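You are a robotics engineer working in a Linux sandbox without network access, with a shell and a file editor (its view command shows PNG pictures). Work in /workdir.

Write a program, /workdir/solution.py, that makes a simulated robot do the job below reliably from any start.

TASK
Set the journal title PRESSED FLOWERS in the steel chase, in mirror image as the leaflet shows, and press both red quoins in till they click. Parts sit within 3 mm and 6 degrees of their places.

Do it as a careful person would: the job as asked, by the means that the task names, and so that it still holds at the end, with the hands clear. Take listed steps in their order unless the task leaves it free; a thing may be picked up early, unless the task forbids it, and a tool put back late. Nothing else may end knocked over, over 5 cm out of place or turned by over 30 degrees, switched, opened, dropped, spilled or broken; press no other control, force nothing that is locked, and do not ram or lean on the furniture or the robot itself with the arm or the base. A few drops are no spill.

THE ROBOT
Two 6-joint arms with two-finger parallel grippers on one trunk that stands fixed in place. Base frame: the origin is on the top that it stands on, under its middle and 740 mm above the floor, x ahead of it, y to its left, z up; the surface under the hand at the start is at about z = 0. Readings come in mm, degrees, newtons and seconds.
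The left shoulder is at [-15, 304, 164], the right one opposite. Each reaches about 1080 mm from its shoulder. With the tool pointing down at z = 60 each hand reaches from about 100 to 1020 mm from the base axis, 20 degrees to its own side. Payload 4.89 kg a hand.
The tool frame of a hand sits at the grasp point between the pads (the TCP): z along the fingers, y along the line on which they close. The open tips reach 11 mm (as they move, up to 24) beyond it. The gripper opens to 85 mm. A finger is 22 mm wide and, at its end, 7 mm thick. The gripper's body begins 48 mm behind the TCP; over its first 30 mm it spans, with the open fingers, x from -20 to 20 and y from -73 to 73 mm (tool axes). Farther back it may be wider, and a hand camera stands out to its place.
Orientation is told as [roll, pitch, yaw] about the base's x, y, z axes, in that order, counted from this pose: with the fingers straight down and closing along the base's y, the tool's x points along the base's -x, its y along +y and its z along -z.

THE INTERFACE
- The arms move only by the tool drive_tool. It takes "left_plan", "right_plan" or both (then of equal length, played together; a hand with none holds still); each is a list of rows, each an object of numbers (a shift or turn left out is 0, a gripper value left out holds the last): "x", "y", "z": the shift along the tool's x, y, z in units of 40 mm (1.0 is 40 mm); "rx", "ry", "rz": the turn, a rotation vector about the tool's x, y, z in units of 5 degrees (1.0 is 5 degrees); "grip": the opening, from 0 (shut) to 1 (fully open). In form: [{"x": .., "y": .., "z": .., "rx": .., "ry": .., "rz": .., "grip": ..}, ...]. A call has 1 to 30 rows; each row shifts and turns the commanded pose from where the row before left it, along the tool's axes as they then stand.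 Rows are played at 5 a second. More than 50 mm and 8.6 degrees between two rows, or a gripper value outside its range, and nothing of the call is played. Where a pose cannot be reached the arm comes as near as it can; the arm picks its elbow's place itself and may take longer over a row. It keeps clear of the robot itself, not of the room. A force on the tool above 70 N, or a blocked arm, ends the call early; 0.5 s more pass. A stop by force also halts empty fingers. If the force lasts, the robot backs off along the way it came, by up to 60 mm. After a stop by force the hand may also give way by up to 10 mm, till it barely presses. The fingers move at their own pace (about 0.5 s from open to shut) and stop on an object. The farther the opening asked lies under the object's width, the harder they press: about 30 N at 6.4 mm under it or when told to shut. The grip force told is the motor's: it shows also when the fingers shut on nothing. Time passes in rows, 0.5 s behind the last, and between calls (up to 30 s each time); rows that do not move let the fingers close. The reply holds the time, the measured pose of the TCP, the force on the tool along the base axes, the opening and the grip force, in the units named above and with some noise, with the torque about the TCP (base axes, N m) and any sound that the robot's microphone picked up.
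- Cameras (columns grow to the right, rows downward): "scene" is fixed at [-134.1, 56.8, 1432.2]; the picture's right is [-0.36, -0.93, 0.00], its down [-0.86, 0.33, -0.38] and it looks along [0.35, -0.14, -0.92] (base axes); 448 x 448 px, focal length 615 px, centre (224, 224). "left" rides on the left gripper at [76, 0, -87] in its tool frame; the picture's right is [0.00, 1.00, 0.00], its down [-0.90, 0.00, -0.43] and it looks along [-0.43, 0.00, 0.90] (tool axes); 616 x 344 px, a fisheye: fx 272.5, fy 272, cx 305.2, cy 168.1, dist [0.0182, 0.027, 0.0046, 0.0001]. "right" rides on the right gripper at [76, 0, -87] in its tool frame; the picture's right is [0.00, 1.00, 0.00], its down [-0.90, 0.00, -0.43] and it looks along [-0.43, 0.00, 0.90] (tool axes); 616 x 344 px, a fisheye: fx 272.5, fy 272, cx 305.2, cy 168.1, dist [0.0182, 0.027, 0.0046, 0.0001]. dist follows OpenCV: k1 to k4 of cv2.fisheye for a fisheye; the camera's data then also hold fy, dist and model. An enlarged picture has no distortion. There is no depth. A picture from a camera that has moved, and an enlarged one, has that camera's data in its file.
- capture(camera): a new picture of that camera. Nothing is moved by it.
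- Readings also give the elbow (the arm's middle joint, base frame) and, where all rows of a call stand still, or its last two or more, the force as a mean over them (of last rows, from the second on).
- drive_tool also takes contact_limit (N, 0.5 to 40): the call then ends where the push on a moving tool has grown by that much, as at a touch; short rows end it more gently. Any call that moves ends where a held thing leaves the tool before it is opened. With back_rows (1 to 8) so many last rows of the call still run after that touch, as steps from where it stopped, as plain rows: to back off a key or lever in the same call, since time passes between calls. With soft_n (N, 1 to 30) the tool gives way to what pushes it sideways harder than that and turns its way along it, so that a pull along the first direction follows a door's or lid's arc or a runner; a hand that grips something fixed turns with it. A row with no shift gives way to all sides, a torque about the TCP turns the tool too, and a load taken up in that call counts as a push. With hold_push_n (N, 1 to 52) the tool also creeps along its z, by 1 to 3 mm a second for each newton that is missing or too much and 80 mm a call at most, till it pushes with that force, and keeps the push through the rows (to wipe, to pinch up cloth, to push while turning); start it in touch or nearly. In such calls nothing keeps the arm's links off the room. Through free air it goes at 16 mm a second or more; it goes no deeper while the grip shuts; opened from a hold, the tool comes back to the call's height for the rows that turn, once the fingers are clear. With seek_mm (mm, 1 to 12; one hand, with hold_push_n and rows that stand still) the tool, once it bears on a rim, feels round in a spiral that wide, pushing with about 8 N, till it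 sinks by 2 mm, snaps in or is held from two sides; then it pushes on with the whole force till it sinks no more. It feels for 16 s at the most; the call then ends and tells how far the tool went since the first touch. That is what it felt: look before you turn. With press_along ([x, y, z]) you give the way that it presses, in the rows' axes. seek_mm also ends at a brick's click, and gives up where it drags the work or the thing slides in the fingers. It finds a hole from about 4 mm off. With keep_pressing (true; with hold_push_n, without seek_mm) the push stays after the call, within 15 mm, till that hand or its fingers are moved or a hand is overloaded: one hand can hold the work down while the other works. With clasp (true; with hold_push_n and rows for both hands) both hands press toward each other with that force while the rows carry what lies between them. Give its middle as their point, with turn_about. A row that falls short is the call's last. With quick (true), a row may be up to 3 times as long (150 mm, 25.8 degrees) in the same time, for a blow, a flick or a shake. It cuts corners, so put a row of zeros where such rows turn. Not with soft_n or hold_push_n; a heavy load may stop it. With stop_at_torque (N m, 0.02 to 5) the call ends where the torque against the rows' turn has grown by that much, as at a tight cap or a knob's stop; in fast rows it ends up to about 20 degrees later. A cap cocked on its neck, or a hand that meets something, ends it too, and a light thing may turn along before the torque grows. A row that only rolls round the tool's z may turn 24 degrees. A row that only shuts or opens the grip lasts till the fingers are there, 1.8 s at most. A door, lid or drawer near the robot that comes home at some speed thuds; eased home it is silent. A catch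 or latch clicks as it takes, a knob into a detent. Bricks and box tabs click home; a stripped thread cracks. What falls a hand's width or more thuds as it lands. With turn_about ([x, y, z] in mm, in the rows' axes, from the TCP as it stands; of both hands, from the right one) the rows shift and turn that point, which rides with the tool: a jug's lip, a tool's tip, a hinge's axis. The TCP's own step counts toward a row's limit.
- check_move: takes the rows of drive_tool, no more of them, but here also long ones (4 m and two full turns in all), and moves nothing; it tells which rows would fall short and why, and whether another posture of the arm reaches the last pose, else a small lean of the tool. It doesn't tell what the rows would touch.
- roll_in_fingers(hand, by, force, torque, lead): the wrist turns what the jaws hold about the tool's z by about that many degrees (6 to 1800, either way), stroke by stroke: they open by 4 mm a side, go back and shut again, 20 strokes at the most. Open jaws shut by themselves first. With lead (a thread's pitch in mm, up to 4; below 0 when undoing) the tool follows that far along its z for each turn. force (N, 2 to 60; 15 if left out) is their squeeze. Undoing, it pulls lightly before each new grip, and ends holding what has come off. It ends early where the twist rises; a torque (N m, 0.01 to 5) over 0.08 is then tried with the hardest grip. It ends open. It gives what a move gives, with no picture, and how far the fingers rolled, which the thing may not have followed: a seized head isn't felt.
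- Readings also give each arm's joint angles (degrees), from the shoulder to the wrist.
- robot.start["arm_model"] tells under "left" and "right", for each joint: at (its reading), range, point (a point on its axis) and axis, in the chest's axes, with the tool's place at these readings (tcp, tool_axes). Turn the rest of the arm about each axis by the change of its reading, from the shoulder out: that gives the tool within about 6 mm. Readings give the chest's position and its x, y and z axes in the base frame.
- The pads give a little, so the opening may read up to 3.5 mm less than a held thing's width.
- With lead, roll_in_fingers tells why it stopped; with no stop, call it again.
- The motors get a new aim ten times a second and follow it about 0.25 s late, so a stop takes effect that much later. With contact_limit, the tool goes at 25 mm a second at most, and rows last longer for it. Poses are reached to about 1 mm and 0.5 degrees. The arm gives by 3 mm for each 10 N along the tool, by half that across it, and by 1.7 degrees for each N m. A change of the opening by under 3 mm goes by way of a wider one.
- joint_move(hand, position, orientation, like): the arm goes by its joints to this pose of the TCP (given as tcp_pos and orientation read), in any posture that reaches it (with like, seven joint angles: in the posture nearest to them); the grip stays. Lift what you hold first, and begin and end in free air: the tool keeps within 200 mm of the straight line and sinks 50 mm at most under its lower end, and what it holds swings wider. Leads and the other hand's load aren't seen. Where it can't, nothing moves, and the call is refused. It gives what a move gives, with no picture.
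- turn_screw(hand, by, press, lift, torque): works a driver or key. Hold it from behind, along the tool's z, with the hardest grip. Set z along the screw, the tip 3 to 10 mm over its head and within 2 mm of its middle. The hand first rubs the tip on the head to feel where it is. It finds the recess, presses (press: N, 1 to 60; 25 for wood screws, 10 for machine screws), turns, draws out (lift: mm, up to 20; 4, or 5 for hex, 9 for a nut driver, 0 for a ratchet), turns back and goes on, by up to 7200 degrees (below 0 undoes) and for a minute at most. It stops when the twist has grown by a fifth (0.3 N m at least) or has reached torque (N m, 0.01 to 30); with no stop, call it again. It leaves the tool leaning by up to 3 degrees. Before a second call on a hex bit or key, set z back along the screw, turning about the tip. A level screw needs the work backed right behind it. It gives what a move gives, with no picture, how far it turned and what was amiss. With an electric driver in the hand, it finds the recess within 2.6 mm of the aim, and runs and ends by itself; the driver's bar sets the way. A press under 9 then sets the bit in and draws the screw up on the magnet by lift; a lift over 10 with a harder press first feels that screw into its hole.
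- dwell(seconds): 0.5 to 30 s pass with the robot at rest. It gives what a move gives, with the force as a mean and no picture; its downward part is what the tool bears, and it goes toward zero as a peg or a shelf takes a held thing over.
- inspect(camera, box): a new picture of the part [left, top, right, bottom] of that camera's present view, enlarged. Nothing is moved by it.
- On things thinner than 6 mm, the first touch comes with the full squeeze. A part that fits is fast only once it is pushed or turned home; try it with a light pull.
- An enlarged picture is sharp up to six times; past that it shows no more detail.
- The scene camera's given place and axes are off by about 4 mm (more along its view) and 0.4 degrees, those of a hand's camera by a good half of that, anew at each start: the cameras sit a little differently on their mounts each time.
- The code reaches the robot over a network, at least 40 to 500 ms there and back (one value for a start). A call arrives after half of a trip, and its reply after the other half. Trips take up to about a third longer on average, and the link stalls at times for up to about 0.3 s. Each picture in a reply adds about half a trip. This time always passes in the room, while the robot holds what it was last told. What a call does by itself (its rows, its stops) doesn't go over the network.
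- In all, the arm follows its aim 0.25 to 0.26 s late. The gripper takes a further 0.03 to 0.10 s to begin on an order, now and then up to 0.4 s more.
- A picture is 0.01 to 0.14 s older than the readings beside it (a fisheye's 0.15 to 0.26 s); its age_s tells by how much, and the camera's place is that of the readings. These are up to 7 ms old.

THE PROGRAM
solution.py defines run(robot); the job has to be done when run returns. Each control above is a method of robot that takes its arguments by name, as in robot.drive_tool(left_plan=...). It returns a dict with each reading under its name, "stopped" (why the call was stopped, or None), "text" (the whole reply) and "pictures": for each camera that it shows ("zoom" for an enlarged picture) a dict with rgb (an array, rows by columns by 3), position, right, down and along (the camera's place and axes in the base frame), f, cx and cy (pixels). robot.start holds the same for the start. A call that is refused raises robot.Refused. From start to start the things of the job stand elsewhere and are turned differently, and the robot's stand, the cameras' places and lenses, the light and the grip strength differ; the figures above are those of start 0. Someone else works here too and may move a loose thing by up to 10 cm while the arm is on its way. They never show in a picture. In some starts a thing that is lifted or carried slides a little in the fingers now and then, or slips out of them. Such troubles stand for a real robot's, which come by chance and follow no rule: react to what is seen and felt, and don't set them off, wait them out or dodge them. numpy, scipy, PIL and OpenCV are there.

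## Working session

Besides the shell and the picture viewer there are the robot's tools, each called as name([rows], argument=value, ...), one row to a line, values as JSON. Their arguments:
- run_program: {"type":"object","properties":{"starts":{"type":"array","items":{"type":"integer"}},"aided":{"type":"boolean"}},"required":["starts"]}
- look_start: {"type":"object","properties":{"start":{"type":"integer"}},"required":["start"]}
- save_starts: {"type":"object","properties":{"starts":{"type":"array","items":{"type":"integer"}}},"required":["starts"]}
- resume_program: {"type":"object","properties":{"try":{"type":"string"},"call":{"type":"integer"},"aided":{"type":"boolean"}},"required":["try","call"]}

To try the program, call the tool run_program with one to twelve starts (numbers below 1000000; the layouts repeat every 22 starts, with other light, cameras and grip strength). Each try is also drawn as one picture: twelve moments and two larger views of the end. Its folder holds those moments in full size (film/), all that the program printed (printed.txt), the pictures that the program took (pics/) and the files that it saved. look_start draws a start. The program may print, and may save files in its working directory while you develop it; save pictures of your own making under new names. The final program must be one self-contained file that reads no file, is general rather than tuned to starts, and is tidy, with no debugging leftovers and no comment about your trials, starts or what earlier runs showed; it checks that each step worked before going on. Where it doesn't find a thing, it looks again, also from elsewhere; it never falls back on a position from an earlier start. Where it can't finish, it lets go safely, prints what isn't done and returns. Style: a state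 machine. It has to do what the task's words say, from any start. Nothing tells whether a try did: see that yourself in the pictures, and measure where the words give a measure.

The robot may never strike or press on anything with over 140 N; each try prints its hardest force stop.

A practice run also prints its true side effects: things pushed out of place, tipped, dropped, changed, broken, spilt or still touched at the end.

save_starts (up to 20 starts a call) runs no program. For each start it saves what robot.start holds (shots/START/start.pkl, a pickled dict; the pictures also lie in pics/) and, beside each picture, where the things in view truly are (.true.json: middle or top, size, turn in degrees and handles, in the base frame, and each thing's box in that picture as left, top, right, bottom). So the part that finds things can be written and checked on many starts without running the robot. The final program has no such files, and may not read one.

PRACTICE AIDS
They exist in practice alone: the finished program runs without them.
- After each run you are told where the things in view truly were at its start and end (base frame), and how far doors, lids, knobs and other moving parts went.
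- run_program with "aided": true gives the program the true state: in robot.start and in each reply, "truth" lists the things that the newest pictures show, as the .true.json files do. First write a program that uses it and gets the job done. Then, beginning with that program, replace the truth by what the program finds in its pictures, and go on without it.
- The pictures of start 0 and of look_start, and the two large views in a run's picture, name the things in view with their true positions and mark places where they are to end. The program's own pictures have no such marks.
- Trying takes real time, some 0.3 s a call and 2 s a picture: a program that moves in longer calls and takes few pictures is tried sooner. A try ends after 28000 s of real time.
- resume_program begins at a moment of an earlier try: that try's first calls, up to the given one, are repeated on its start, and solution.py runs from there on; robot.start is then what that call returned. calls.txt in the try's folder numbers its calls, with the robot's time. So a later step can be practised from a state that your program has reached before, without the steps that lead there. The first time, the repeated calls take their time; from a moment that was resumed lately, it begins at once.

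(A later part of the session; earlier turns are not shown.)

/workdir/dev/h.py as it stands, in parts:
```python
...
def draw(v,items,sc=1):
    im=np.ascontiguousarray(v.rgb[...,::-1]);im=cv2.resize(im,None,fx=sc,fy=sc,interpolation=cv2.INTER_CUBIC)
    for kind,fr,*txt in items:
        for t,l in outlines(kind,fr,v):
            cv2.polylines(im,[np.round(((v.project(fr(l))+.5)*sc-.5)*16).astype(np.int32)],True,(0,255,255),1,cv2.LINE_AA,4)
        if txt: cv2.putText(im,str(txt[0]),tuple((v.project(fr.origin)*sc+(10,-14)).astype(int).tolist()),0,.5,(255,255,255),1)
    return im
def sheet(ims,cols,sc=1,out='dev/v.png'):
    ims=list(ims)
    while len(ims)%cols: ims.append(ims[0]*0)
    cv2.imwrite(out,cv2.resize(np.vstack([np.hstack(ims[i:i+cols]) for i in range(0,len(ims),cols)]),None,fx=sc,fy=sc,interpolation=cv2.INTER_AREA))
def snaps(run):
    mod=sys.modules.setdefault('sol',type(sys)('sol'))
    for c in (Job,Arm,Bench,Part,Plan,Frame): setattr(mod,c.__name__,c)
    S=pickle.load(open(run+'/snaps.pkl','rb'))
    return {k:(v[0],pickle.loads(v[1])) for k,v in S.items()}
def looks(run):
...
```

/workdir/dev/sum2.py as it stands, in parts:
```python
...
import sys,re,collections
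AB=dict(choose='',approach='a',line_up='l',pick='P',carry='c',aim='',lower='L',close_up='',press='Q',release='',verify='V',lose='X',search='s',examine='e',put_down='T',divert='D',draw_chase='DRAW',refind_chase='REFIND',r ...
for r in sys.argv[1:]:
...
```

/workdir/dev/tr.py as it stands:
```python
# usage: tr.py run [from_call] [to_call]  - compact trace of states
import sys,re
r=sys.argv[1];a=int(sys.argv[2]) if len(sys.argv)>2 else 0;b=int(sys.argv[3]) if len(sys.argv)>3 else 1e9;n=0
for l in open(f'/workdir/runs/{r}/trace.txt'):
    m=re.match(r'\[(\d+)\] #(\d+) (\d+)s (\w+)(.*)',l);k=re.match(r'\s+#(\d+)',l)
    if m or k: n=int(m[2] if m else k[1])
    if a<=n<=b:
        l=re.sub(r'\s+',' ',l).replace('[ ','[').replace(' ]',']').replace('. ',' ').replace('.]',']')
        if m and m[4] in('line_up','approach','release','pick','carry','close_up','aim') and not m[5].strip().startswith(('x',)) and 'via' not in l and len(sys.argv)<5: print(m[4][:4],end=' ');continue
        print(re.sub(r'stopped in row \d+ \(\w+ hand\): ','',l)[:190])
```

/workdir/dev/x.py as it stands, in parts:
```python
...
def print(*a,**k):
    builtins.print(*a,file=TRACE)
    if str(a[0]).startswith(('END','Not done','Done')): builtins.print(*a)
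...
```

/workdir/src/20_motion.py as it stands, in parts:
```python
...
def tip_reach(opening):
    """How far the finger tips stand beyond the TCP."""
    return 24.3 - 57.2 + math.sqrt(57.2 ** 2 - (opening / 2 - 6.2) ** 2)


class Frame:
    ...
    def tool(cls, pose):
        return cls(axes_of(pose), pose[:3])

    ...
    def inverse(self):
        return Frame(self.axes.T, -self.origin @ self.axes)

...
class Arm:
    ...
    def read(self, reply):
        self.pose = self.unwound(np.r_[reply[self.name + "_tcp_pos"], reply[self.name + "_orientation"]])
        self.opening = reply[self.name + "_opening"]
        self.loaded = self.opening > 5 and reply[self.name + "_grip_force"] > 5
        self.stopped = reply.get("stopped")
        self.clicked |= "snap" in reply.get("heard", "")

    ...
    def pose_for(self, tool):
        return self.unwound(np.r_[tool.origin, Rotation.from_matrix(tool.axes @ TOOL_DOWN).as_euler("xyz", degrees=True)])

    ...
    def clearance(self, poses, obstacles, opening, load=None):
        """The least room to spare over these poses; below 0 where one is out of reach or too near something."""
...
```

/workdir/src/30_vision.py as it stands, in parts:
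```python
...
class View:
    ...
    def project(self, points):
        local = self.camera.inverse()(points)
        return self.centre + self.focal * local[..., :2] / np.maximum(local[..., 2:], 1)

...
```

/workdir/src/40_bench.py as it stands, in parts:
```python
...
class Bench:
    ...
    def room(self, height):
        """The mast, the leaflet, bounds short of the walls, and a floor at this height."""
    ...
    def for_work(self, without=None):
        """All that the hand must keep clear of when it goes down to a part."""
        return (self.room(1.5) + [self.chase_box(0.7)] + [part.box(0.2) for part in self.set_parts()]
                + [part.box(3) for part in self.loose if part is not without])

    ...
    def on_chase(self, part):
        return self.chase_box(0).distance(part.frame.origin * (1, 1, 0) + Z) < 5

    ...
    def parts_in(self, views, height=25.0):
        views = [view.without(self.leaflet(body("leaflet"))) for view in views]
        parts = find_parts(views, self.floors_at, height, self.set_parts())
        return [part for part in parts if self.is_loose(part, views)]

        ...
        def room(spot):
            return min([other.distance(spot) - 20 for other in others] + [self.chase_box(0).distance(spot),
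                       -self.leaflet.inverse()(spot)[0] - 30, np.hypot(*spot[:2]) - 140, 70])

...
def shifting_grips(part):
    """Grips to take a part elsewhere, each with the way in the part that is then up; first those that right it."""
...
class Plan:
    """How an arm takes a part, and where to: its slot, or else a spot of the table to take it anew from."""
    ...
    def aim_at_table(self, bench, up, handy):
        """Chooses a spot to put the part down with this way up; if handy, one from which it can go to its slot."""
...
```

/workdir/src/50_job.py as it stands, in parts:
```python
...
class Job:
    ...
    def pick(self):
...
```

```bash
cd /workdir && cat > dev/t17.py <<'EOF'
exec(open('dev/h.py').read())
S=snaps('runs/024_start19');job=S[196][1];b=job.bench
part=[p for p in b.loose if p.kind=='P'][0];print(part.frame.axes,part.vague,part.askew)
for (grip,up),arm in list(itertools.product(shifting_grips(part),job.arms))[:20]:
    plan=Plan(b,arm,part,part.frame,grip,0);tool=part.frame@grip;pose=arm.pose_for(tool)
    t=time.time();r=plan.pick and plan.aim_at_table(b,up,True)
    print(arm.name,pose,up,'pick',bool(plan.pick),'put',bool(r),round(time.time()-t,1),'clear',round(arm.clearance(pose,[],30)),round(arm.clearance(pose,b.room(1.5),30)),round(arm.clearance(pose,b.for_work(part),30)))
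EOF
python3 dev/t17.py
```

```text
[[-0.  1.  0.]
 [-0. -0.  1.]
 [ 1.  0.  0.]] False False
left [150.38 177.19  27.75   0.    45.    89.94] [0. 0. 1.] pick False put False 0.0 clear -99 -99 -99
right [150.38 177.19  27.75   0.    45.    89.94] [0. 0. 1.] pick False put False 0.0 clear -87 -87 -87
left [150.38 177.19  27.75   0.   -45.   -90.06] [0. 0. 1.] pick False put False 0.0 clear -99 -99 -99
right [150.38 177.19  27.75   0.   -45.   -90.06] [0. 0. 1.] pick False put False 0.0 clear -4 -4 -4
left [150.38 174.5   28.97  -0.    35.    89.94] [0. 0. 1.] pick False put False 0.0 clear -76 -76 -76
right [150.38 174.5   28.97  -0.    35.    89.94] [0. 0. 1.] pick False put False 0.0 clear -81 -81 -81
left [150.38 174.5   28.97   0.   -35.   -90.06] [0. 0. 1.] pick False put False 0.0 clear -76 -76 -76
right [150.38 174.5   28.97   0.   -35.   -90.06] [0. 0. 1.] pick False put False 0.0 clear -2 -2 -2
left [150.38 179.88  25.78  -0.    55.    89.94] [0. 0. 1.] pick False put False 0.0 clear -81 -81 -81
right [150.38 179.88  25.78  -0.    55.    89.94] [0. 0. 1.] pick False put False 0.0 clear -122 -122 -122
left [150.38 179.88  25.78   0.   -55.   -90.06] [0. 0. 1.] pick False put False 0.0 clear -81 -81 -81
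right [150.38 179.88  25.78   0.   -55.   -90.06] [0. 0. 1.] pick False put False 0.0 clear -7 -7 -7
left [150.37 171.83  30.26  -0.    25.    89.94] [0. 0. 1.] pick False put False 0.0 clear -70 -70 -70
right [150.37 171.83  30.26  -0.    25.    89.94] [0. 0. 1.] pick False put False 0.0 clear -59 -59 -59
left [150.37 171.83  30.26   0.   -25.   -90.06] [0. 0. 1.] pick False put False 0.0 clear -70 -70 -70
right [150.37 171.83  30.26   0.   -25.   -90.06] [0. 0. 1.] pick False put False 0.0 clear -59 -59 -59
left [150.38 181.97  23.11   0.    65.    89.94] [0. 0. 1.] pick False put False 0.0 clear -83 -83 -83
right [150.38 181.97  23.11   0.    65.    89.94] [0. 0. 1.] pick False put False 0.0 clear -117 -117 -117
left [150.38 181.97  23.11   0.   -65.   -90.06] [0. 0. 1.] pick False put False 0.0 clear -83 -83 -83
right [150.38 181.97  23.11   0.   -65.   -90.06] [0. 0. 1.] pick False put False 0.0 clear -9 -9 -9
```

```bash
cd /workdir && python3 dev/tr.py 024_start12 1120 | sed 's/| bloc[^ ]* [^ ]* [^ ]* [^ ]* [^ ]*s0\.[0-9]* / | /' | cut -c1-150 | grep -v "choose *$" | head -75
```

```text
[16] #1120 1472s choose quoin [312.22 -62.68 10.9] s0.90 right [0 0 77] op36.0 
appr line pick DROP quoin [1.79 6.52 7.33] 
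carr [16] #1136 1493s lose 
[16] #1137 1494s search | quoi@[94 -430.7 6.8]up[-1 0 0]s0.74 quoi@[-68.5 25 14.9]up[0 0 1]s0.00 narr@[-57.6 -21.9 33.2]up[-1 0 0]s0.80 cpu4 
[16] #1140 1503s examine quoi*:1 | quoi@[94 -430.7 6.8]up[-1 0 0]s0.74 narr@[-57.6 -21.9 33.2]up[-1 0 0]s0.80 quoi@[-66.9 28.4 17.8]up[0.1 0.5 0.9]s0.
[16] #1148 1556s examine quoi*:1 | quoi@[94 -430.7 6.8]up[-1 0 0]s0.74 quoi@[-66.9 28.4 17.8]up[0.1 0.5 0.9]s0.54 cpu25 
[16] #1180 1556s choose quoin [205.2 92.09 17.75] s0.54 right [0 0 172] op50.481134430709524 via [130 180 16.09] 
appr [16] #1182 1565s line_up quoin [205.2 92.09 17.75] s0.54 right [0 0 172] op50.481134430709524 via [130 180 16.09] 
pick carr  #1192 touch pos [125.0, 179.6, 33.7] F [-0.3, -0.2, 0.5] op 30.8 
[16] #1189 1588s put_down | quoi@[94 -430.7 6.8]up[-1 0 0]s0.74 
[16] #1201 1588s choose quoin [130.29 188.7 10.9] s0.76 right [0 0 180] op36.0 
appr line pick  held s0.79 d[0.28 -0.48 -0.53] rot[-0.01 2.56 -0.23] 
carr aim  #1222 touch pos [198.1, 88.5, 41.2] F [0.1, -0.6, -0.2] op 24.0 ['heard: snap'] ['heard'] 
[16] #1218 1611s lower off [0.49 -0.25 0.43] F[0.16 -0.59 -0.2] 
[16] #1222 1611s press off [0.49 -0.25 0.43] F[0.16 -0.59 -0.2] 
rele [16] #1224 1614s verify quoin s1.00 chase d[-0.07 -0.17 0] d[0 0 0] 
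[17] #1226 1621s examine quoi*:1 | quoi@[92.6 -428.5 6.8]up[1 0 0]s0.65 
[17] #1234 1621s choose quoin [322.27 -378.14 6.8] s0.65 right [0 0 62] op36.0 via [350 -320 6.8] 
appr [17] #1242 1627s line_up quoin [322.8 -377.16 5.55] s0.70 right [0 0 -118] op42.271082875294255 via [350 -320 8.8] 
appr [17] #1244 1634s line_up quoin [322.8 -377.16 5.55] s0.70 right [0 0 -118] op42.271082875294255 via [350 -320 8.8] 
pick carr  #1253 touch pos [349.6, -320.1, 32.6] F [0.3, 0.3, 0.2] op 24.2 
[17] #1250 1654s put_down | quoi@[113.9 -371 12.8]up[-1 0 0]s0.61 
[17] #1262 1664s examine quoi*:1 | quoi@[114 -369.2 12.8]up[1 0 0]s0.58 
[17] #1271 1664s choose quoin [349.11 -321.04 12.8] s0.58 right [0 0 59] op36.0 via [310 -320 6.8] 
appr [17] #1279 1673s line_up quoin [349.35 -320.46 12.8] s0.64 right [0 0 60] op36.0 via [310 -320 6.8] 
pick carr  #1288 touch pos [309.4, -319.9, 36.7] F [-1.0, -0.2, 1.7] op 24.1 
[17] #1286 1693s put_down | quoi@[74.7 -371.6 12.8]up[1 0 0]s0.68 
[17] #1297 1710s examine quoi*:2 | quoi@[75.3 -371.5 12.8]up[1 0 0]s0.52 cpu5 
[17] #1313 1710s choose quoin [310.35 -319.77 12.8] s0.52 right [0 0 60] op36.0 via [350 -320 6.8] 
appr [17] #1321 1718s line_up quoin [309.59 -319.65 12.8] s0.59 right [-0 0 60] op36.0 via [350 -320 6.8] 
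pick carr  #1330 touch pos [349.8, -320.1, 36.8] F [0.1, 0.1, 0.0] op 23.6 
[17] #1328 1739s put_down | quoi@[115.8 -366.4 6.8]up[1 0 0]s0.54 
[17] #1339 1745s examine quoi*:1 | quoi@[114.1 -368.8 12.8]up[1 0 0]s0.62 
[17] #1347 1745s choose quoin [349.2 -320.7 12.8] s0.62 right [0 0 59] op36.0 via [310 -320 6.8] 
appr [17] #1355 1752s line_up quoin [349.39 -320.44 12.8] s0.50 right [-0 0 60] op36.0 via [310 -320 6.8] 
pick carr  #1364 touch pos [309.7, -319.5, 36.8] F [0.0, -0.2, 0.5] op 23.8 
[17] #1362 1773s put_down | quoi@[76.2 -369.2 6.8]up[1 0 0]s0.56 
[17] #1373 1780s examine quoi*:1 | quoi@[74.4 -371.7 12.8]up[1 0 0]s0.56 
[17] #1381 1780s choose quoin [309.43 -319.89 12.8] s0.56 right [0 0 58] op36.0 via [350 -320 6.8] 
appr line pick  held s0.66 d[-1.66 1.06 4] rot[0.02 -2.66 0.01] 
carr aim  #1400 touch pos [191.1, 39.1, 54.6] F [-0.5, 0.8, 0.3] op 24.0 
 #1401 it sank and bears again, or is held from two sides pos [187.0, 42.4, 44.1] F [-0.4, -0.6, 0.6] op 24.0 ['the right tool went since the first to
[17] #1397 1818s lower off [-4.71 3.53 -1.17] F[-0.34 -0.63 0.6] 
 #1402 touch pos [187.1, 42.9, 43.9] F [0.3, 0.2, 1.6] op 24.0 
 #1403 touch pos [187.2, 43.4, 44.1] F [0.1, 0.4, 2.4] op 24.0 
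 #1404 touch pos [187.4, 43.8, 44.1] F [-1.1, -0.4, 1.5] op 24.0 
[17] #1401 1835s press off [1.18 -0.34 38.93] F[-0.26 -0.43 0.7] 
 held s0.70 d[-0.06 -0.51 -2.17] rot[0.01 6.03 0.24] 
carr aim  #1416 touch pos [189.3, 39.7, 56.3] F [0.4, 0.3, 1.4] op 24.0 
[17] #1411 1844s lower off [-0.32 0.42 38.23] F[0.15 0.52 -0.6] 
 held s0.63 d[-0.26 0.03 -1.32] rot[-0.01 10.2 0.05] 
carr aim [17] #1421 1845s divert 
 held s0.60 d[0.44 -0.86 -0.76] rot[0.01 -0.36 -0.21] 
carr  #1427 touch pos [343.2, -333.0, 36.5] F [-0.1, 0.3, 0.5] op 24.0 
[17] #1424 1860s put_down | quoi@[114.1 -369.3 16.9]up[0 0 -1]s0.64 
[17] #1436 1864s examine quoi*:1 | quoi@[116 -365.6 12.8]up[1 0 0]s0.67 
[17] #1448 1864s choose quoin [352.61 -316.58 12.8] s0.67 right [0 0 59] op36.0 via [330 -320 6.8] 
appr [17] #1456 1870s line_up quoin [352.49 -316.53 12.73] s0.72 right [0 0 -121] op42.08603509523646 via [330 -320 9.1] 
appr [17] #1458 1877s line_up quoin [352.49 -316.53 12.73] s0.72 right [0 0 -121] op42.08603509523646 via [330 -320 9.1] 
pick carr  #1468 touch pos [329.5, -320.7, 33.6] F [0.5, 0.0, 0.5] op 24.3 
[17] #1465 1897s put_down | quoi@[92.8 -374.6 12.8]up[-1 0 0]s0.61 
[17] #1477 1908s examine quoi*:1 | quoi@[93.4 -372.3 12.8]up[1 0 0]s0.62 
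[17] #1487 1908s choose quoin [329.45 -321.22 12.8] s0.62 right [0 0 60] op36.0 via [350 -320 6.8] 
appr [17] #1495 1915s line_up quoin [329.36 -320.86 12.8] s0.63 right [-0 0 61] op36.0 via [350 -320 6.8] 
pick carr  #1506 touch pos [349.5, -320.5, 36.2] F [-0.6, -0.8, 0.1] op 24.2 
[17] #1504 1937s put_down | quoi@[113 -370 12.8]up[1 0 0]s0.60 
[17] #1515 1943s examine quoi*:1 | quoi@[113.2 -370.5 12.8]up[1 0 0]s0.65 
[17] #1523 1943s choose quoin [349.36 -321.17 12.8] s0.65 right [0 0 149] op33.8 via [310 -320 6.8] 
appr [17] #1531 1952s line_up quoin [349.52 -321.45 12.8] s0.55 right [0 0 151] op33.8 via [310 -320 6.8] 
pick carr  #1542 touch pos [309.8, -319.5, 37.1] F [0.7, 0.3, 1.5] op 21.4 
[17] #1540 1976s put_down | quoi@[73.2 -372 11.2]up[-1 0 0.1]s0.70 
[17] #1551 1987s examine quoi*:1 | quoi@[74.6 -371 12.8]up[1 0 0]s0.61 
[17] #1559 1987s choose quoin [310.9 -318.26 12.8] s0.61 right [0 0 60] op36.0 via [350 -320 6.8] 
appr [17] #1567 1994s line_up quoin [311.82 -316.65 6.8] s0.54 right [0 0 60] op36.0 via [350 -320 6.8] 
pick carr  #1577 touch pos [350.1, -319.5, 30.1] F [-0.9, -0.6, 0.6] op 24.1 
```

```bash
cd /workdir && cat > dev/show.py <<'EOF'
# usage: show.py run from to [max] [cols] - re-runs detection on the looks and draws it
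exec(open('dev/h.py').read())
r,a,b=sys.argv[1],int(sys.argv[2]),int(sys.argv[3]);mx=int(sys.argv[4]) if len(sys.argv)>4 else 12
L=[v for v in looks('runs/'+r) if a<=v.n<=b];ims=[];i=0
while i<len(L) and len(ims)<mx:
    v=L[i];W=[v]
    if i+1<len(L) and L[i+1].state==v.state and L[i+1].n-v.n<=4 and v.state in('examine','approach','put_down') and abs(np.linalg.norm(L[i+1].tool.origin-v.tool.origin)-40)<4: W.append(L[i+1])
    i+=len(W);bench=v.job.bench;t=time.time();P=bench.parts_in(W)
    print(v.n,v.state,len(W),*[f"{p.kind[:4]}{p.frame.origin.round(1)}up{p.frame.axes[2].round(1)}s{p.support:.2f}" for p in P],f'{time.time()-t:.1f}s')
    for w in (W if 'both' in sys.argv else W[:1]):
        im=cv2.resize(draw(w,[(p.kind,p.frame,f'{p.kind[:4]}{p.support:.2f}') for p in P]),(616,616));cv2.putText(im,f'{w.n} {w.state}',(5,25),0,.9,(0,0,255),2);ims.append(im)
sheet(ims,4,0.5)
EOF
python3 dev/show.py 024_start12 1226 1400 12
```

```text
1226 verify 1 1.8s
1229 examine 2 quoi[ 322.3 -378.1    6.8]up[1. 0. 0.]s0.65 0.5s
1237 approach 2 quoi[ 322.8 -377.2    5.5]up[-1.  -0.   0.2]s0.69 1.2s
1257 put_down 2 quoi[ 348.8 -322.9   12.8]up[-1.  0.  0.]s0.61 0.5s
1266 examine 2 quoi[ 349.1 -321.    12.8]up[1. 0. 0.]s0.58 2.4s
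1274 approach 2 quoi[ 349.4 -320.5   12.8]up[1. 0. 0.]s0.64 0.4s
1292 put_down 2 quoi[ 309.7 -319.9   12.8]up[1. 0. 0.]s0.68 0.5s
1300 examine 2 quoi[ 309.5 -320.6   12.8]up[1. 0. 0.]s0.49 2.8s
1308 examine 2 quoi[ 310.3 -319.8   12.8]up[1. 0. 0.]s0.52 1.4s
1316 approach 2 quoi[ 309.6 -319.6   12.8]up[1. 0. 0.]s0.59 1.6s
1334 put_down 2 quoi[ 351.1 -318.5    6.8]up[1. 0. 0.]s0.54 1.6s
1342 examine 2 quoi[ 349.2 -320.7   12.8]up[1. 0. 0.]s0.62 1.8s
```

View /workdir/dev/v.png

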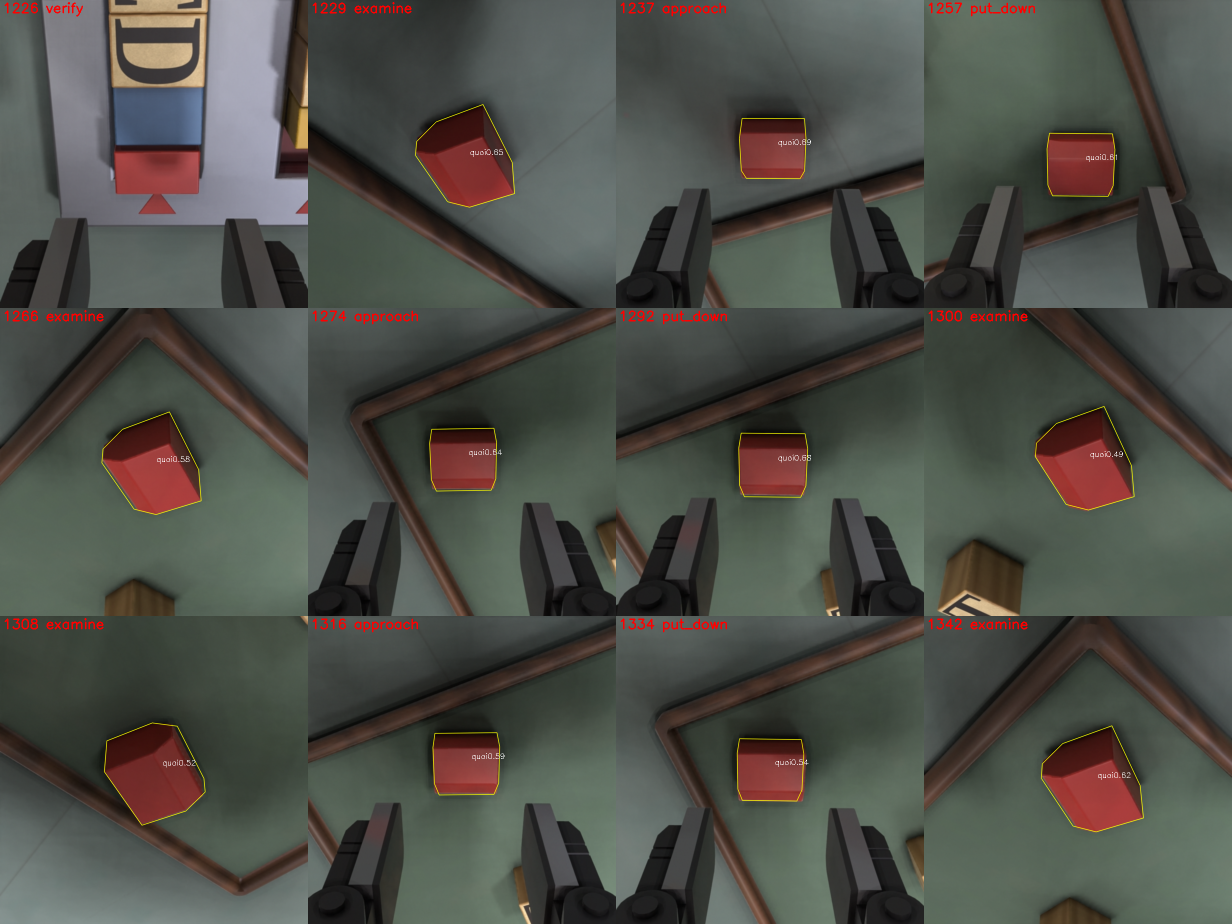

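```bash
cd /workdir && python3 dev/show.py 024_start0 1305 1400 8 && cp dev/v.png /tmp/a.png && python3 dev/show.py 024_start18 1215 1330 8 && python3 -c "
import cv2,numpy as np
cv2.imwrite('dev/v.png',np.vstack([cv2.imread('/tmp/a.png'),cv2.imread('dev/v.png')]))"; python3 dev/tr.py 024_start18 1205 1340 | cut -c1-170 | head -30
```

```text
1315 search 1 4.5s
1318 examine 2 5.1s
1326 examine 2 4.1s
1335 examine 2 4.1s
1343 examine 2 quoi[ 288.9 -121.4   23.9]up[ 0.  0. -1.]s0.59 narr[ 290.6 -104.3   27.6]up[ 0.  -0.7 -0.8]s0.64 5.8s
1351 examine 2 quoi[ 287.8 -121.2   23.9]up[ 0.  0. -1.]s0.55 4.2s
1359 examine 2 quoi[ 287.8 -121.1   23.9]up[ 0.  0. -1.]s0.63 4.5s
1367 examine 2 5.9s
1226 search 1 quoi[345.8 112.8   6.8]up[-1.  0.  0.]s0.72 narr[263.1  48.1  33.2]up[-1.  0.  0.]s0.75 3.9s
1229 examine 2 3.2s
1237 examine 2 quoi[346.  118.2   6.8]up[1. 0. 0.]s0.66 3.3s
1245 examine 2 4.0s
1253 examine 2 narr[278.8  48.2  30.5]up[-0.1  0.6 -0.8]s0.49 8.2s
1262 examine 2 10.0s
1270 examine 2 narr[260.5  42.5  28. ]up[-0.7 -0.7 -0.2]s0.73 9.1s
1278 examine 2 16.2s
[16] #1205 1984s choose quoin [384.49 -406.45 10.9] s0.84 right [0 0 -166] op36.0 
appr line pick DROP quoin [0.91 1.72 10.56] 
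carr [16] #1222 2012s lose 
[16] #1223 2016s search | quoi@[-68.5 25 14.9]up[0 0 1]s0.00 quoi@[-121 61.7 6.8]up[-1 0 0]s0.72 
[16] #1226 2016s choose 
[16] #1226 2069s examine | quoi@[-126.3 61.9 6.8]up[1 0 0]s0.66 narr@[-57.1 -7 31.3]up[0 -0.5 -0.8]s0.51 cpu20 
[16] #1258 2069s choose 
[16] #1258 2133s examine | quoi@[-126.3 61.9 6.8]up[1 0 0]s0.66 cpu19 
[16] #1291 2133s choose quoin [215.32 -362.31 16.9] s0.59 right [0 -12 -153] op25.6 via [230 -260 10.9] 
appr [16] #1300 2155s line_up quoin [214.01 -362.79 10.9] s0.65 right [0 24 26] op25.6 via [230 -260 10.9] 
appr [16] #1308 2170s line_up quoin [214.02 -363.05 16.16] s0.78 right [-2 40 24] op25.6 via [230 -320 12] 
appr [16] #1316 2177s line_up quoin [213.38 -362.73 10.9] s0.81 right [0 -24 -155] op25.6 via [230 -260 10.9] 
appr [16] #1324 2193s line_up quoin [213.87 -362.64 10.9] s0.80 right [0 -24 -155] op25.6 via [230 -260 10.9] cpu4 
 #1326 touch pos [222.9, -359.7, 37.1] F [1.3, -0.9, 2.2] op 26.0 
pick [16] #1328 2204s choose quoin [213.87 -362.64 10.9] s0.80 right [0 34 25] op25.6 via [230 -260 10.9] cpu5 
appr [16] #1337 2221s line_up quoin [213.7 -362.86 16.9] s0.85 right [0 -45 -155] op25.6 via [230 -320 12] 
appr 
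```

View /workdir/dev/v.png

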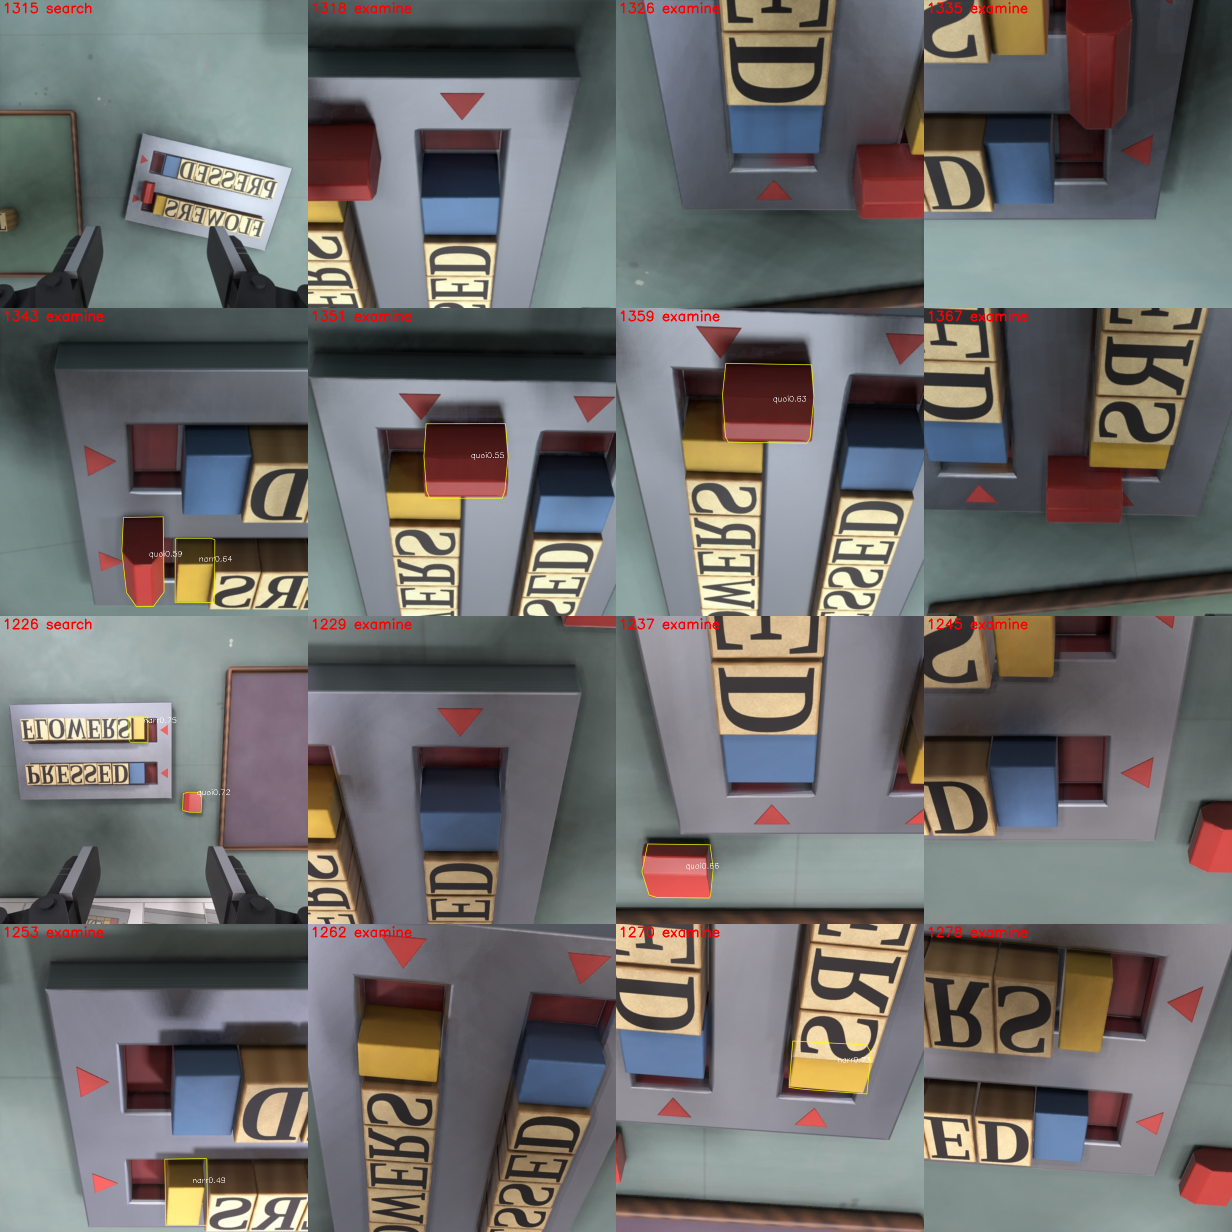

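```bash
cd /workdir && python3 dev/show.py 024_start16 1170 1260 4 && cp dev/v.png /tmp/a.png && python3 dev/show.py 024_start21 1245 1330 8 && cp dev/v.png /tmp/b.png && python3 dev/show.py 024_start8 1010 1080 4 && python3 -c "
import cv2,numpy as np
cv2.imwrite('dev/v.png',np.vstack([cv2.imread('/tmp/a.png'),cv2.imread('/tmp/b.png'),cv2.imread('dev/v.png')]))"; python3 dev/tr.py 024_start21 1160 1320 | cut -c1-170 | grep -v "choose *$"| head -30;  python3 dev/tr.py 024_start8 996 1070 | cut -c1-170 | grep -v "choose *$"| head
```

```text
1170 approach 2 0.1s
1178 search 1 7.4s
1181 search 1 narr[329.4  79.6  18. ]up[0. 1. 0.]s0.85 6.3s
1184 examine 2 narr[329.6  80.   12. ]up[0. 1. 0.]s0.83 0.4s
1246 put_down 2 narr[151.5 158.3  10. ]up[0. 0. 1.]s0.79 0.4s
1254 approach 2 narr[151.6 158.2  10. ]up[0. 0. 1.]s0.80 0.4s
1268 carry 1 narr[166.    6.6  14. ]up[0. 0. 1.]s0.43 1.2s
1269 aim 1 S[195.1   9.9  15.5]up[0. 0. 1.]s0.66 R[210.7  17.3  15.5]up[0. 0. 1.]s0.87 quoi[264.  -71.1  16.9]up[0. 0. 1.]s0.74 5.2s
1275 carry 1 2.3s
1276 aim 1 S[195.4  10.1  15.5]up[0. 0. 1.]s0.61 R[211.   17.4  15.5]up[0. 0. 1.]s0.90 quoi[264.2 -71.   16.9]up[0. 0. 1.]s0.75 5.5s
1282 carry 1 bloc[191.6   8.   35.7]up[-1.  0.  0.]s0.40 1.5s
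1283 aim 1 R[211.1  17.5  15.5]up[0. 0. 1.]s0.90 quoi[264.1 -71.   16.9]up[0. 0. 1.]s0.75 narr[168.   -0.8  14. ]up[0. 0. 1.]s0.44 7.6s
1019 put_down 2 0.1s
1028 search 1 T[ 323.4 -357.9   11.5]up[0. 0. 1.]s0.90 quoi[ 226.1 -319.3   16.9]up[0. 0. 1.]s0.67 bloc[ 348.5 -296.9   17.5]up[0. 0. 1.]s0.63 3.9s
1031 examine 2 bloc[ 350.3 -298.    14.8]up[-1.  0.  0.]s0.60 1.1s
1039 search 1 T[ 324.2 -357.6   11.5]up[0. 0. 1.]s0.92 quoi[ 227.2 -319.2   16.9]up[0. 0. 1.]s0.79 bloc[ 347.6 -295.8   11.5]up[0. 0. 1.]s0.65 3.5s
line pick DROP narrow spacer [-3.25 -2.75 11.5] 
carr [15] #1170 1779s lose 
[15] #1171 1781s search | narr@[-61.6 -26.4 10.3]up[-1 0 0]s0.53 cpu4 
[15] #1174 1792s examine narr*:1 | narr@[-61.4 -24.8 18]up[0.3 0.3 -0.9]s0.82 
[15] #1182 1792s choose narrow spacer [181.87 8.39 18.02] s0.82 right [0 0 158] op47.731014471012585 via [150 160 14.56] cpu4 
appr [15] #1185 1808s line_up narrow spacer [181.87 8.39 18.02] s0.82 right [0 0 158] op47.731014471012585 via [150 160 14.56] cpu4 
pick [15] #1193 1825s lose 
[15] #1194 1830s search | narr@[-65.2 -28.6 14]up[0 0 1]s0.61 S@[-39.7 -33.2 15.5]up[0 0 1]s0.64 cpu4 
[15] #1197 1843s examine narr*:1 | S@[-39.7 -33.2 15.5]up[0 0 1]s0.64 narr@[-63.4 -26.9 17.8]up[0 0.4 -0.9]s0.64 cpu4 
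[15] #1205 1875s examine | narr@[-63.8 -27.9 17.1]up[-0 -0.4 -0.9]s0.82 cpu12 
[15] #1217 1883s examine narr*:1 | narr@[-63.6 -26.5 18.3]up[0 0.4 -0.9]s0.67 cpu6 
[15] #1225 1883s choose narrow spacer [180.54 5.95 18.28] s0.67 left [0 0 -201] op48.160421562874724 via [150 160 14.1] 
appr [15] #1232 1908s line_up narrow spacer [180.54 5.95 18.28] s0.67 left [0 0 -201] op48.160421562874724 via [150 160 14.1] 
pick carr [15] #1239 1933s put_down | 
[15] #1251 1933s choose narrow spacer [151.5 158.26 10] s0.79 left [0 0 -180] op36.0 
appr line pick  held s0.85 d[0.45 0.36 -1.73] rot[-0 -0.38 -0.11] 
carr aim  #1271 touch pos [181.2, 2.3, 63.3] F [-0.9, -0.7, 0.5] op 24.0 
[15] #1269 1955s lower off [0.76 -0.59 37.98] F[0.4 1.13 0.3] 
 held s0.85 d[0.62 -0.32 -1.19] rot[0 1.52 -0.71] 
carr aim  #1278 touch pos [179.6, 2.9, 63.2] F [-0.4, -0.6, 0.9] op 24.0 
[15] #1276 1961s lower off [1 -0.07 38.56] F[0.13 -1.16 -0.7] 
 held s0.85 d[-0.1 -0.16 -0.23] rot[-0 2.04 -0.2] 
carr aim [15] #1283 1962s divert 
 held s0.86 d[0.11 0.09 0.53] rot[-0 0.06 0.24] 
carr  #1290 touch pos [143.6, 180.5, 36.4] F [1.2, 0.2, 0.6] op 24.0 
[15] #1287 1980s put_down | 
[15] #1299 1980s choose narrow spacer [149.43 179.87 10] s0.86 left [0 0 -180] op36.0 
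appr line pick  held s0.85 d[0.68 -0.28 -2.12] rot[-0 -0.45 -0.17] 
carr aim [15] #1317 1998s divert 
 held s0.86 d[0.24 -0.33 0.38] rot[0 -0.12 0.03] 
[12] #996 1483s choose block [370.62 -301.73 16.01] s0.73 right [-1 44 -61] op42.0 via [350 -300 8.75] 
appr [12] #1004 1489s line_up block [370.62 -301.73 16.01] s0.73 right [-1 44 -61] op42.0 via [350 -300 8.75] 
pick carr  #1015 touch pos [358.2, -284.0, 36.5] F [-0.5, -0.2, 0.7] op 23.2 
[12] #1013 1514s put_down | L@[94 -116 7]up[-1 0 0.1]s0.92 
[12] #1024 1516s lose 
[12] #1025 1520s search | L@[94 -116 7]up[-1 0 0.1]s0.92 bloc@[205 33.7 17.5]up[0 0 1]s0.63 
[12] #1028 1531s examine L*:3 S*:1 | L@[94 -116 7]up[-1 0 0.1]s0.92 S@[206.1 35.5 14]up[1 0 -0]s0.97 
[12] #1036 1535s search | L@[94 -116 7]up[-1 0 0.1]s0.92 S@[206.1 35.5 14]up[1 0 -0]s0.97 
[12] #1039 1542s search | L@[94 -116 7]up[-1 0 0.1]s0.92 S@[206.1 35.5 14]up[1 0 -0]s0.97 
[12] #1042 1544s search | L@[94 -116 7]up[-1 0 0.1]s0.92 S@[206.1 35.5 14]up[1 0 -0]s0.97 
```

View /workdir/dev/v.png

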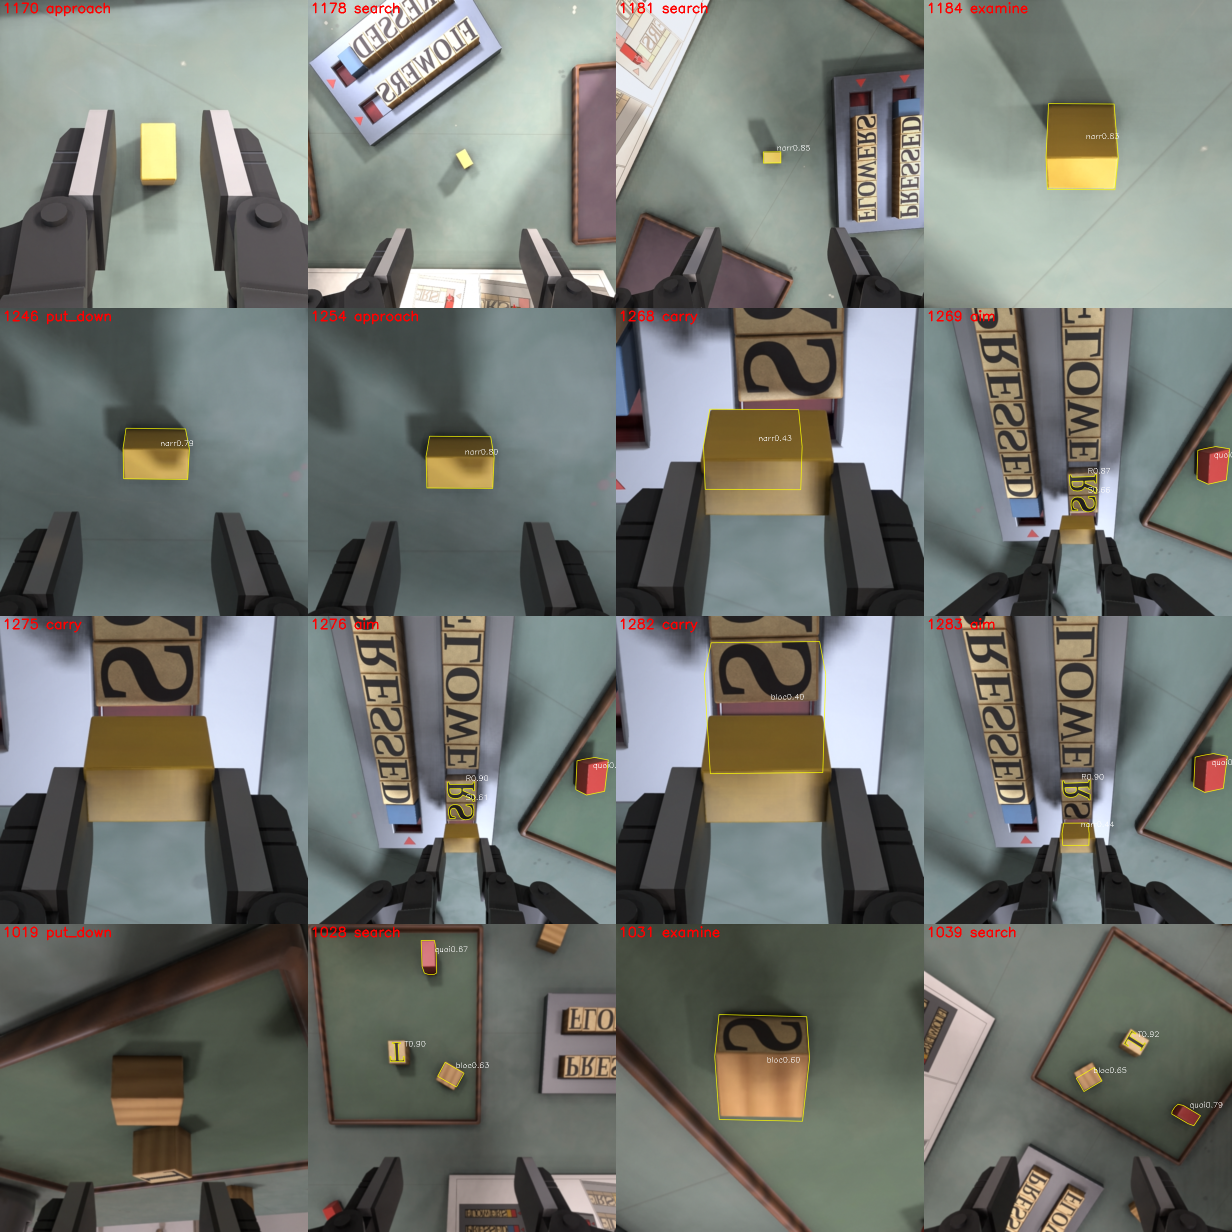

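```bash
cd /workdir && sed -n 1186,1194p runs/024_start21/calls.txt | cut -c1-200; cat > dev/t18.py <<'EOF'
exec(open('dev/h.py').read())
ims=[]
for r in sorted(glob.glob('runs/024_*')):
    S=snaps(r);K=sorted(S);L=None
    for k,k2 in zip(K,K[1:]):
        if S[k][0]=='pick':
            p=S[k][1].plan;b=S[k][1].bench;nxt=S[k2][0]
            if p.part.askew or b.on_chase(p.part):
                tool=p.part.frame@p.grip;tips=tool((0,0,tip_reach(p.width)))
                ok=nxt=='carry'
                if not ok or 'all' in sys.argv: print(r[9:],k,'OK ' if ok else nxt,k2-k,p.part.kind[:6],b.chase.inverse()(p.part.frame.origin).round(),'up',p.part.frame.axes[2].round(1),f's{p.part.support:.2f} w{p.width:.0f} tips',(b.chase.axes.T@(tips-p.part.frame.origin)).round(),'close',(b.chase.axes.T@tool.axes[:,1]).round(1),'lean',p.pick[0][3:5].round(),'got',S[k2][1].arm.opening)
                if not ok and len(ims)<24:
                    L=L or looks(r);v=[v for v in L if v.n<=k and v.state in('examine','approach')][-2]
                    im=draw(v,[]);c=v.project(p.part.corners);cv2.polylines(im,[cv2.convexHull(c.astype(np.int32))],True,(0,255,255),2)
                    for s in(-1,1): cv2.polylines(im,[v.project(tool([(x,s*p.width/2,tip_reach(p.width)-z) for x,z in((-11,0),(11,0),(11,10),(-11,10))])).astype(np.int32)],True,(255,0,255),2)
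                    cv2.putText(im,f'{r[14:]} {k}',(5,35),0,1.3,(0,0,255),3);ims.append(cv2.resize(im,(616,616)))
sheet(ims,5,0.42)
EOF
python3 dev/t18.py
```

```text
1186 1813.1 s drive_tool
1187 1815.8 s drive_tool
1188 1816.9 s drive_tool
1189 1818.0 s drive_tool
1190 1819.0 s drive_tool
1191 1820.4 s drive_tool
1192 1822.3 s drive_tool
1193 1823.4 s drive_tool
1194 1824.7 s drive_tool
start0 665 lose 6 wide s [-85.  32.  22.] up [-1.  0.  0.] s0.80 w24 tips [0. 0. 8.] close [-0.2  1.   0. ] lean [ 0. -0.] got 36.0
start0 702 lose 5 quoin [-61.  26.  17.] up [-0.6  0.8 -0.1] s0.55 w23 tips [ 6. -0. -3.] close [0.1 1.  0. ] lean [0. 0.] got 41.5
start13 468 lose 6 quoin [-64. -25.  14.] up [-0.8 -0.1 -0.6] s0.62 w26 tips [0. 0. 1.] close [-0.1 -1.   0. ] lean [0. 0.] got 43.6
start13 835 lose 5 block [-203.  166.   18.] up [ 0.2 -0.6  0.8] s0.46 w23 tips [ 0.  0. -3.] close [0.5 0.9 0. ] lean [ 0. 24.] got 41.3
start13 1191 lose 6 quoin [-62. -26.  17.] up [0.7 0.  0.7] s0.53 w25 tips [ 0.  0. -3.] close [ 0. -1.  0.] lean [0. 0.] got 42.9
start13 1383 lose 8 quoin [-62. -25.  17.] up [ 0.7 -0.7  0. ] s0.53 w23 tips [ 0.  0. -3.] close [ 0. -1. -0.] lean [0. 0.] got 40.9
start16 357 lose 8 quoin [-64.  25.  14.] up [-0.8 -0.  -0.6] s0.61 w26 tips [0. 0. 2.] close [-1.  0.  0.] lean [0. 0.] got 43.5
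start16 947 lose 8 quoin [-61. -24.  16.] up [-0.6  0.8 -0.1] s0.51 w25 tips [ 0. -0.  2.] close [-0.1 -1.   0. ] lean [0. 0.] got 43.2
start18 700 lose 5 quoin [-62. -24.  15.] up [ 0.6 -0.8 -0. ] s0.53 w23 tips [0. 0. 1.] close [-0. -1. -0.] lean [0. 0.] got 41.6
start21 965 lose 8 quoin [-64. -25.  14.] up [ 0.8  0.  -0.7] s0.56 w25 tips [-0. -0.  1.] close [ 0.  1. -0.] lean [ 0. -0.] got 43.2
start21 1048 lose 7 quoin [-64. -25.  14.] up [ 0.8  0.  -0.6] s0.57 w25 tips [0. 0. 2.] close [ 0.  1. -0.] lean [-0. -0.] got 43.3
start21 1185 lose 8 narrow [-61. -25.  18.] up [ 0.3  0.3 -0.9] s0.82 w30 tips [-4.  4.  5.] close [-0.7 -0.7  0. ] lean [0. 0.] got 47.5
start7 840 examine 4 block [34. -5. 18.] up [-0.9  0.   0.5] s0.63 w25 tips [ 0.  0. -3.] close [ 1.  -0.2  0. ] lean [0. 0.] got 33.1
start7 861 examine 4 block [34. -5. 18.] up [-0.9  0.   0.5] s0.63 w25 tips [ 0.  0. -3.] close [ 1.  -0.2  0. ] lean [0. 0.] got 33.1
start7 875 examine 4 block [33. -6. 20.] up [0.9 0.  0.4] s0.55 w28 tips [-0. -0. -3.] close [-1.   0.2  0. ] lean [0. 0.] got 36.0
```

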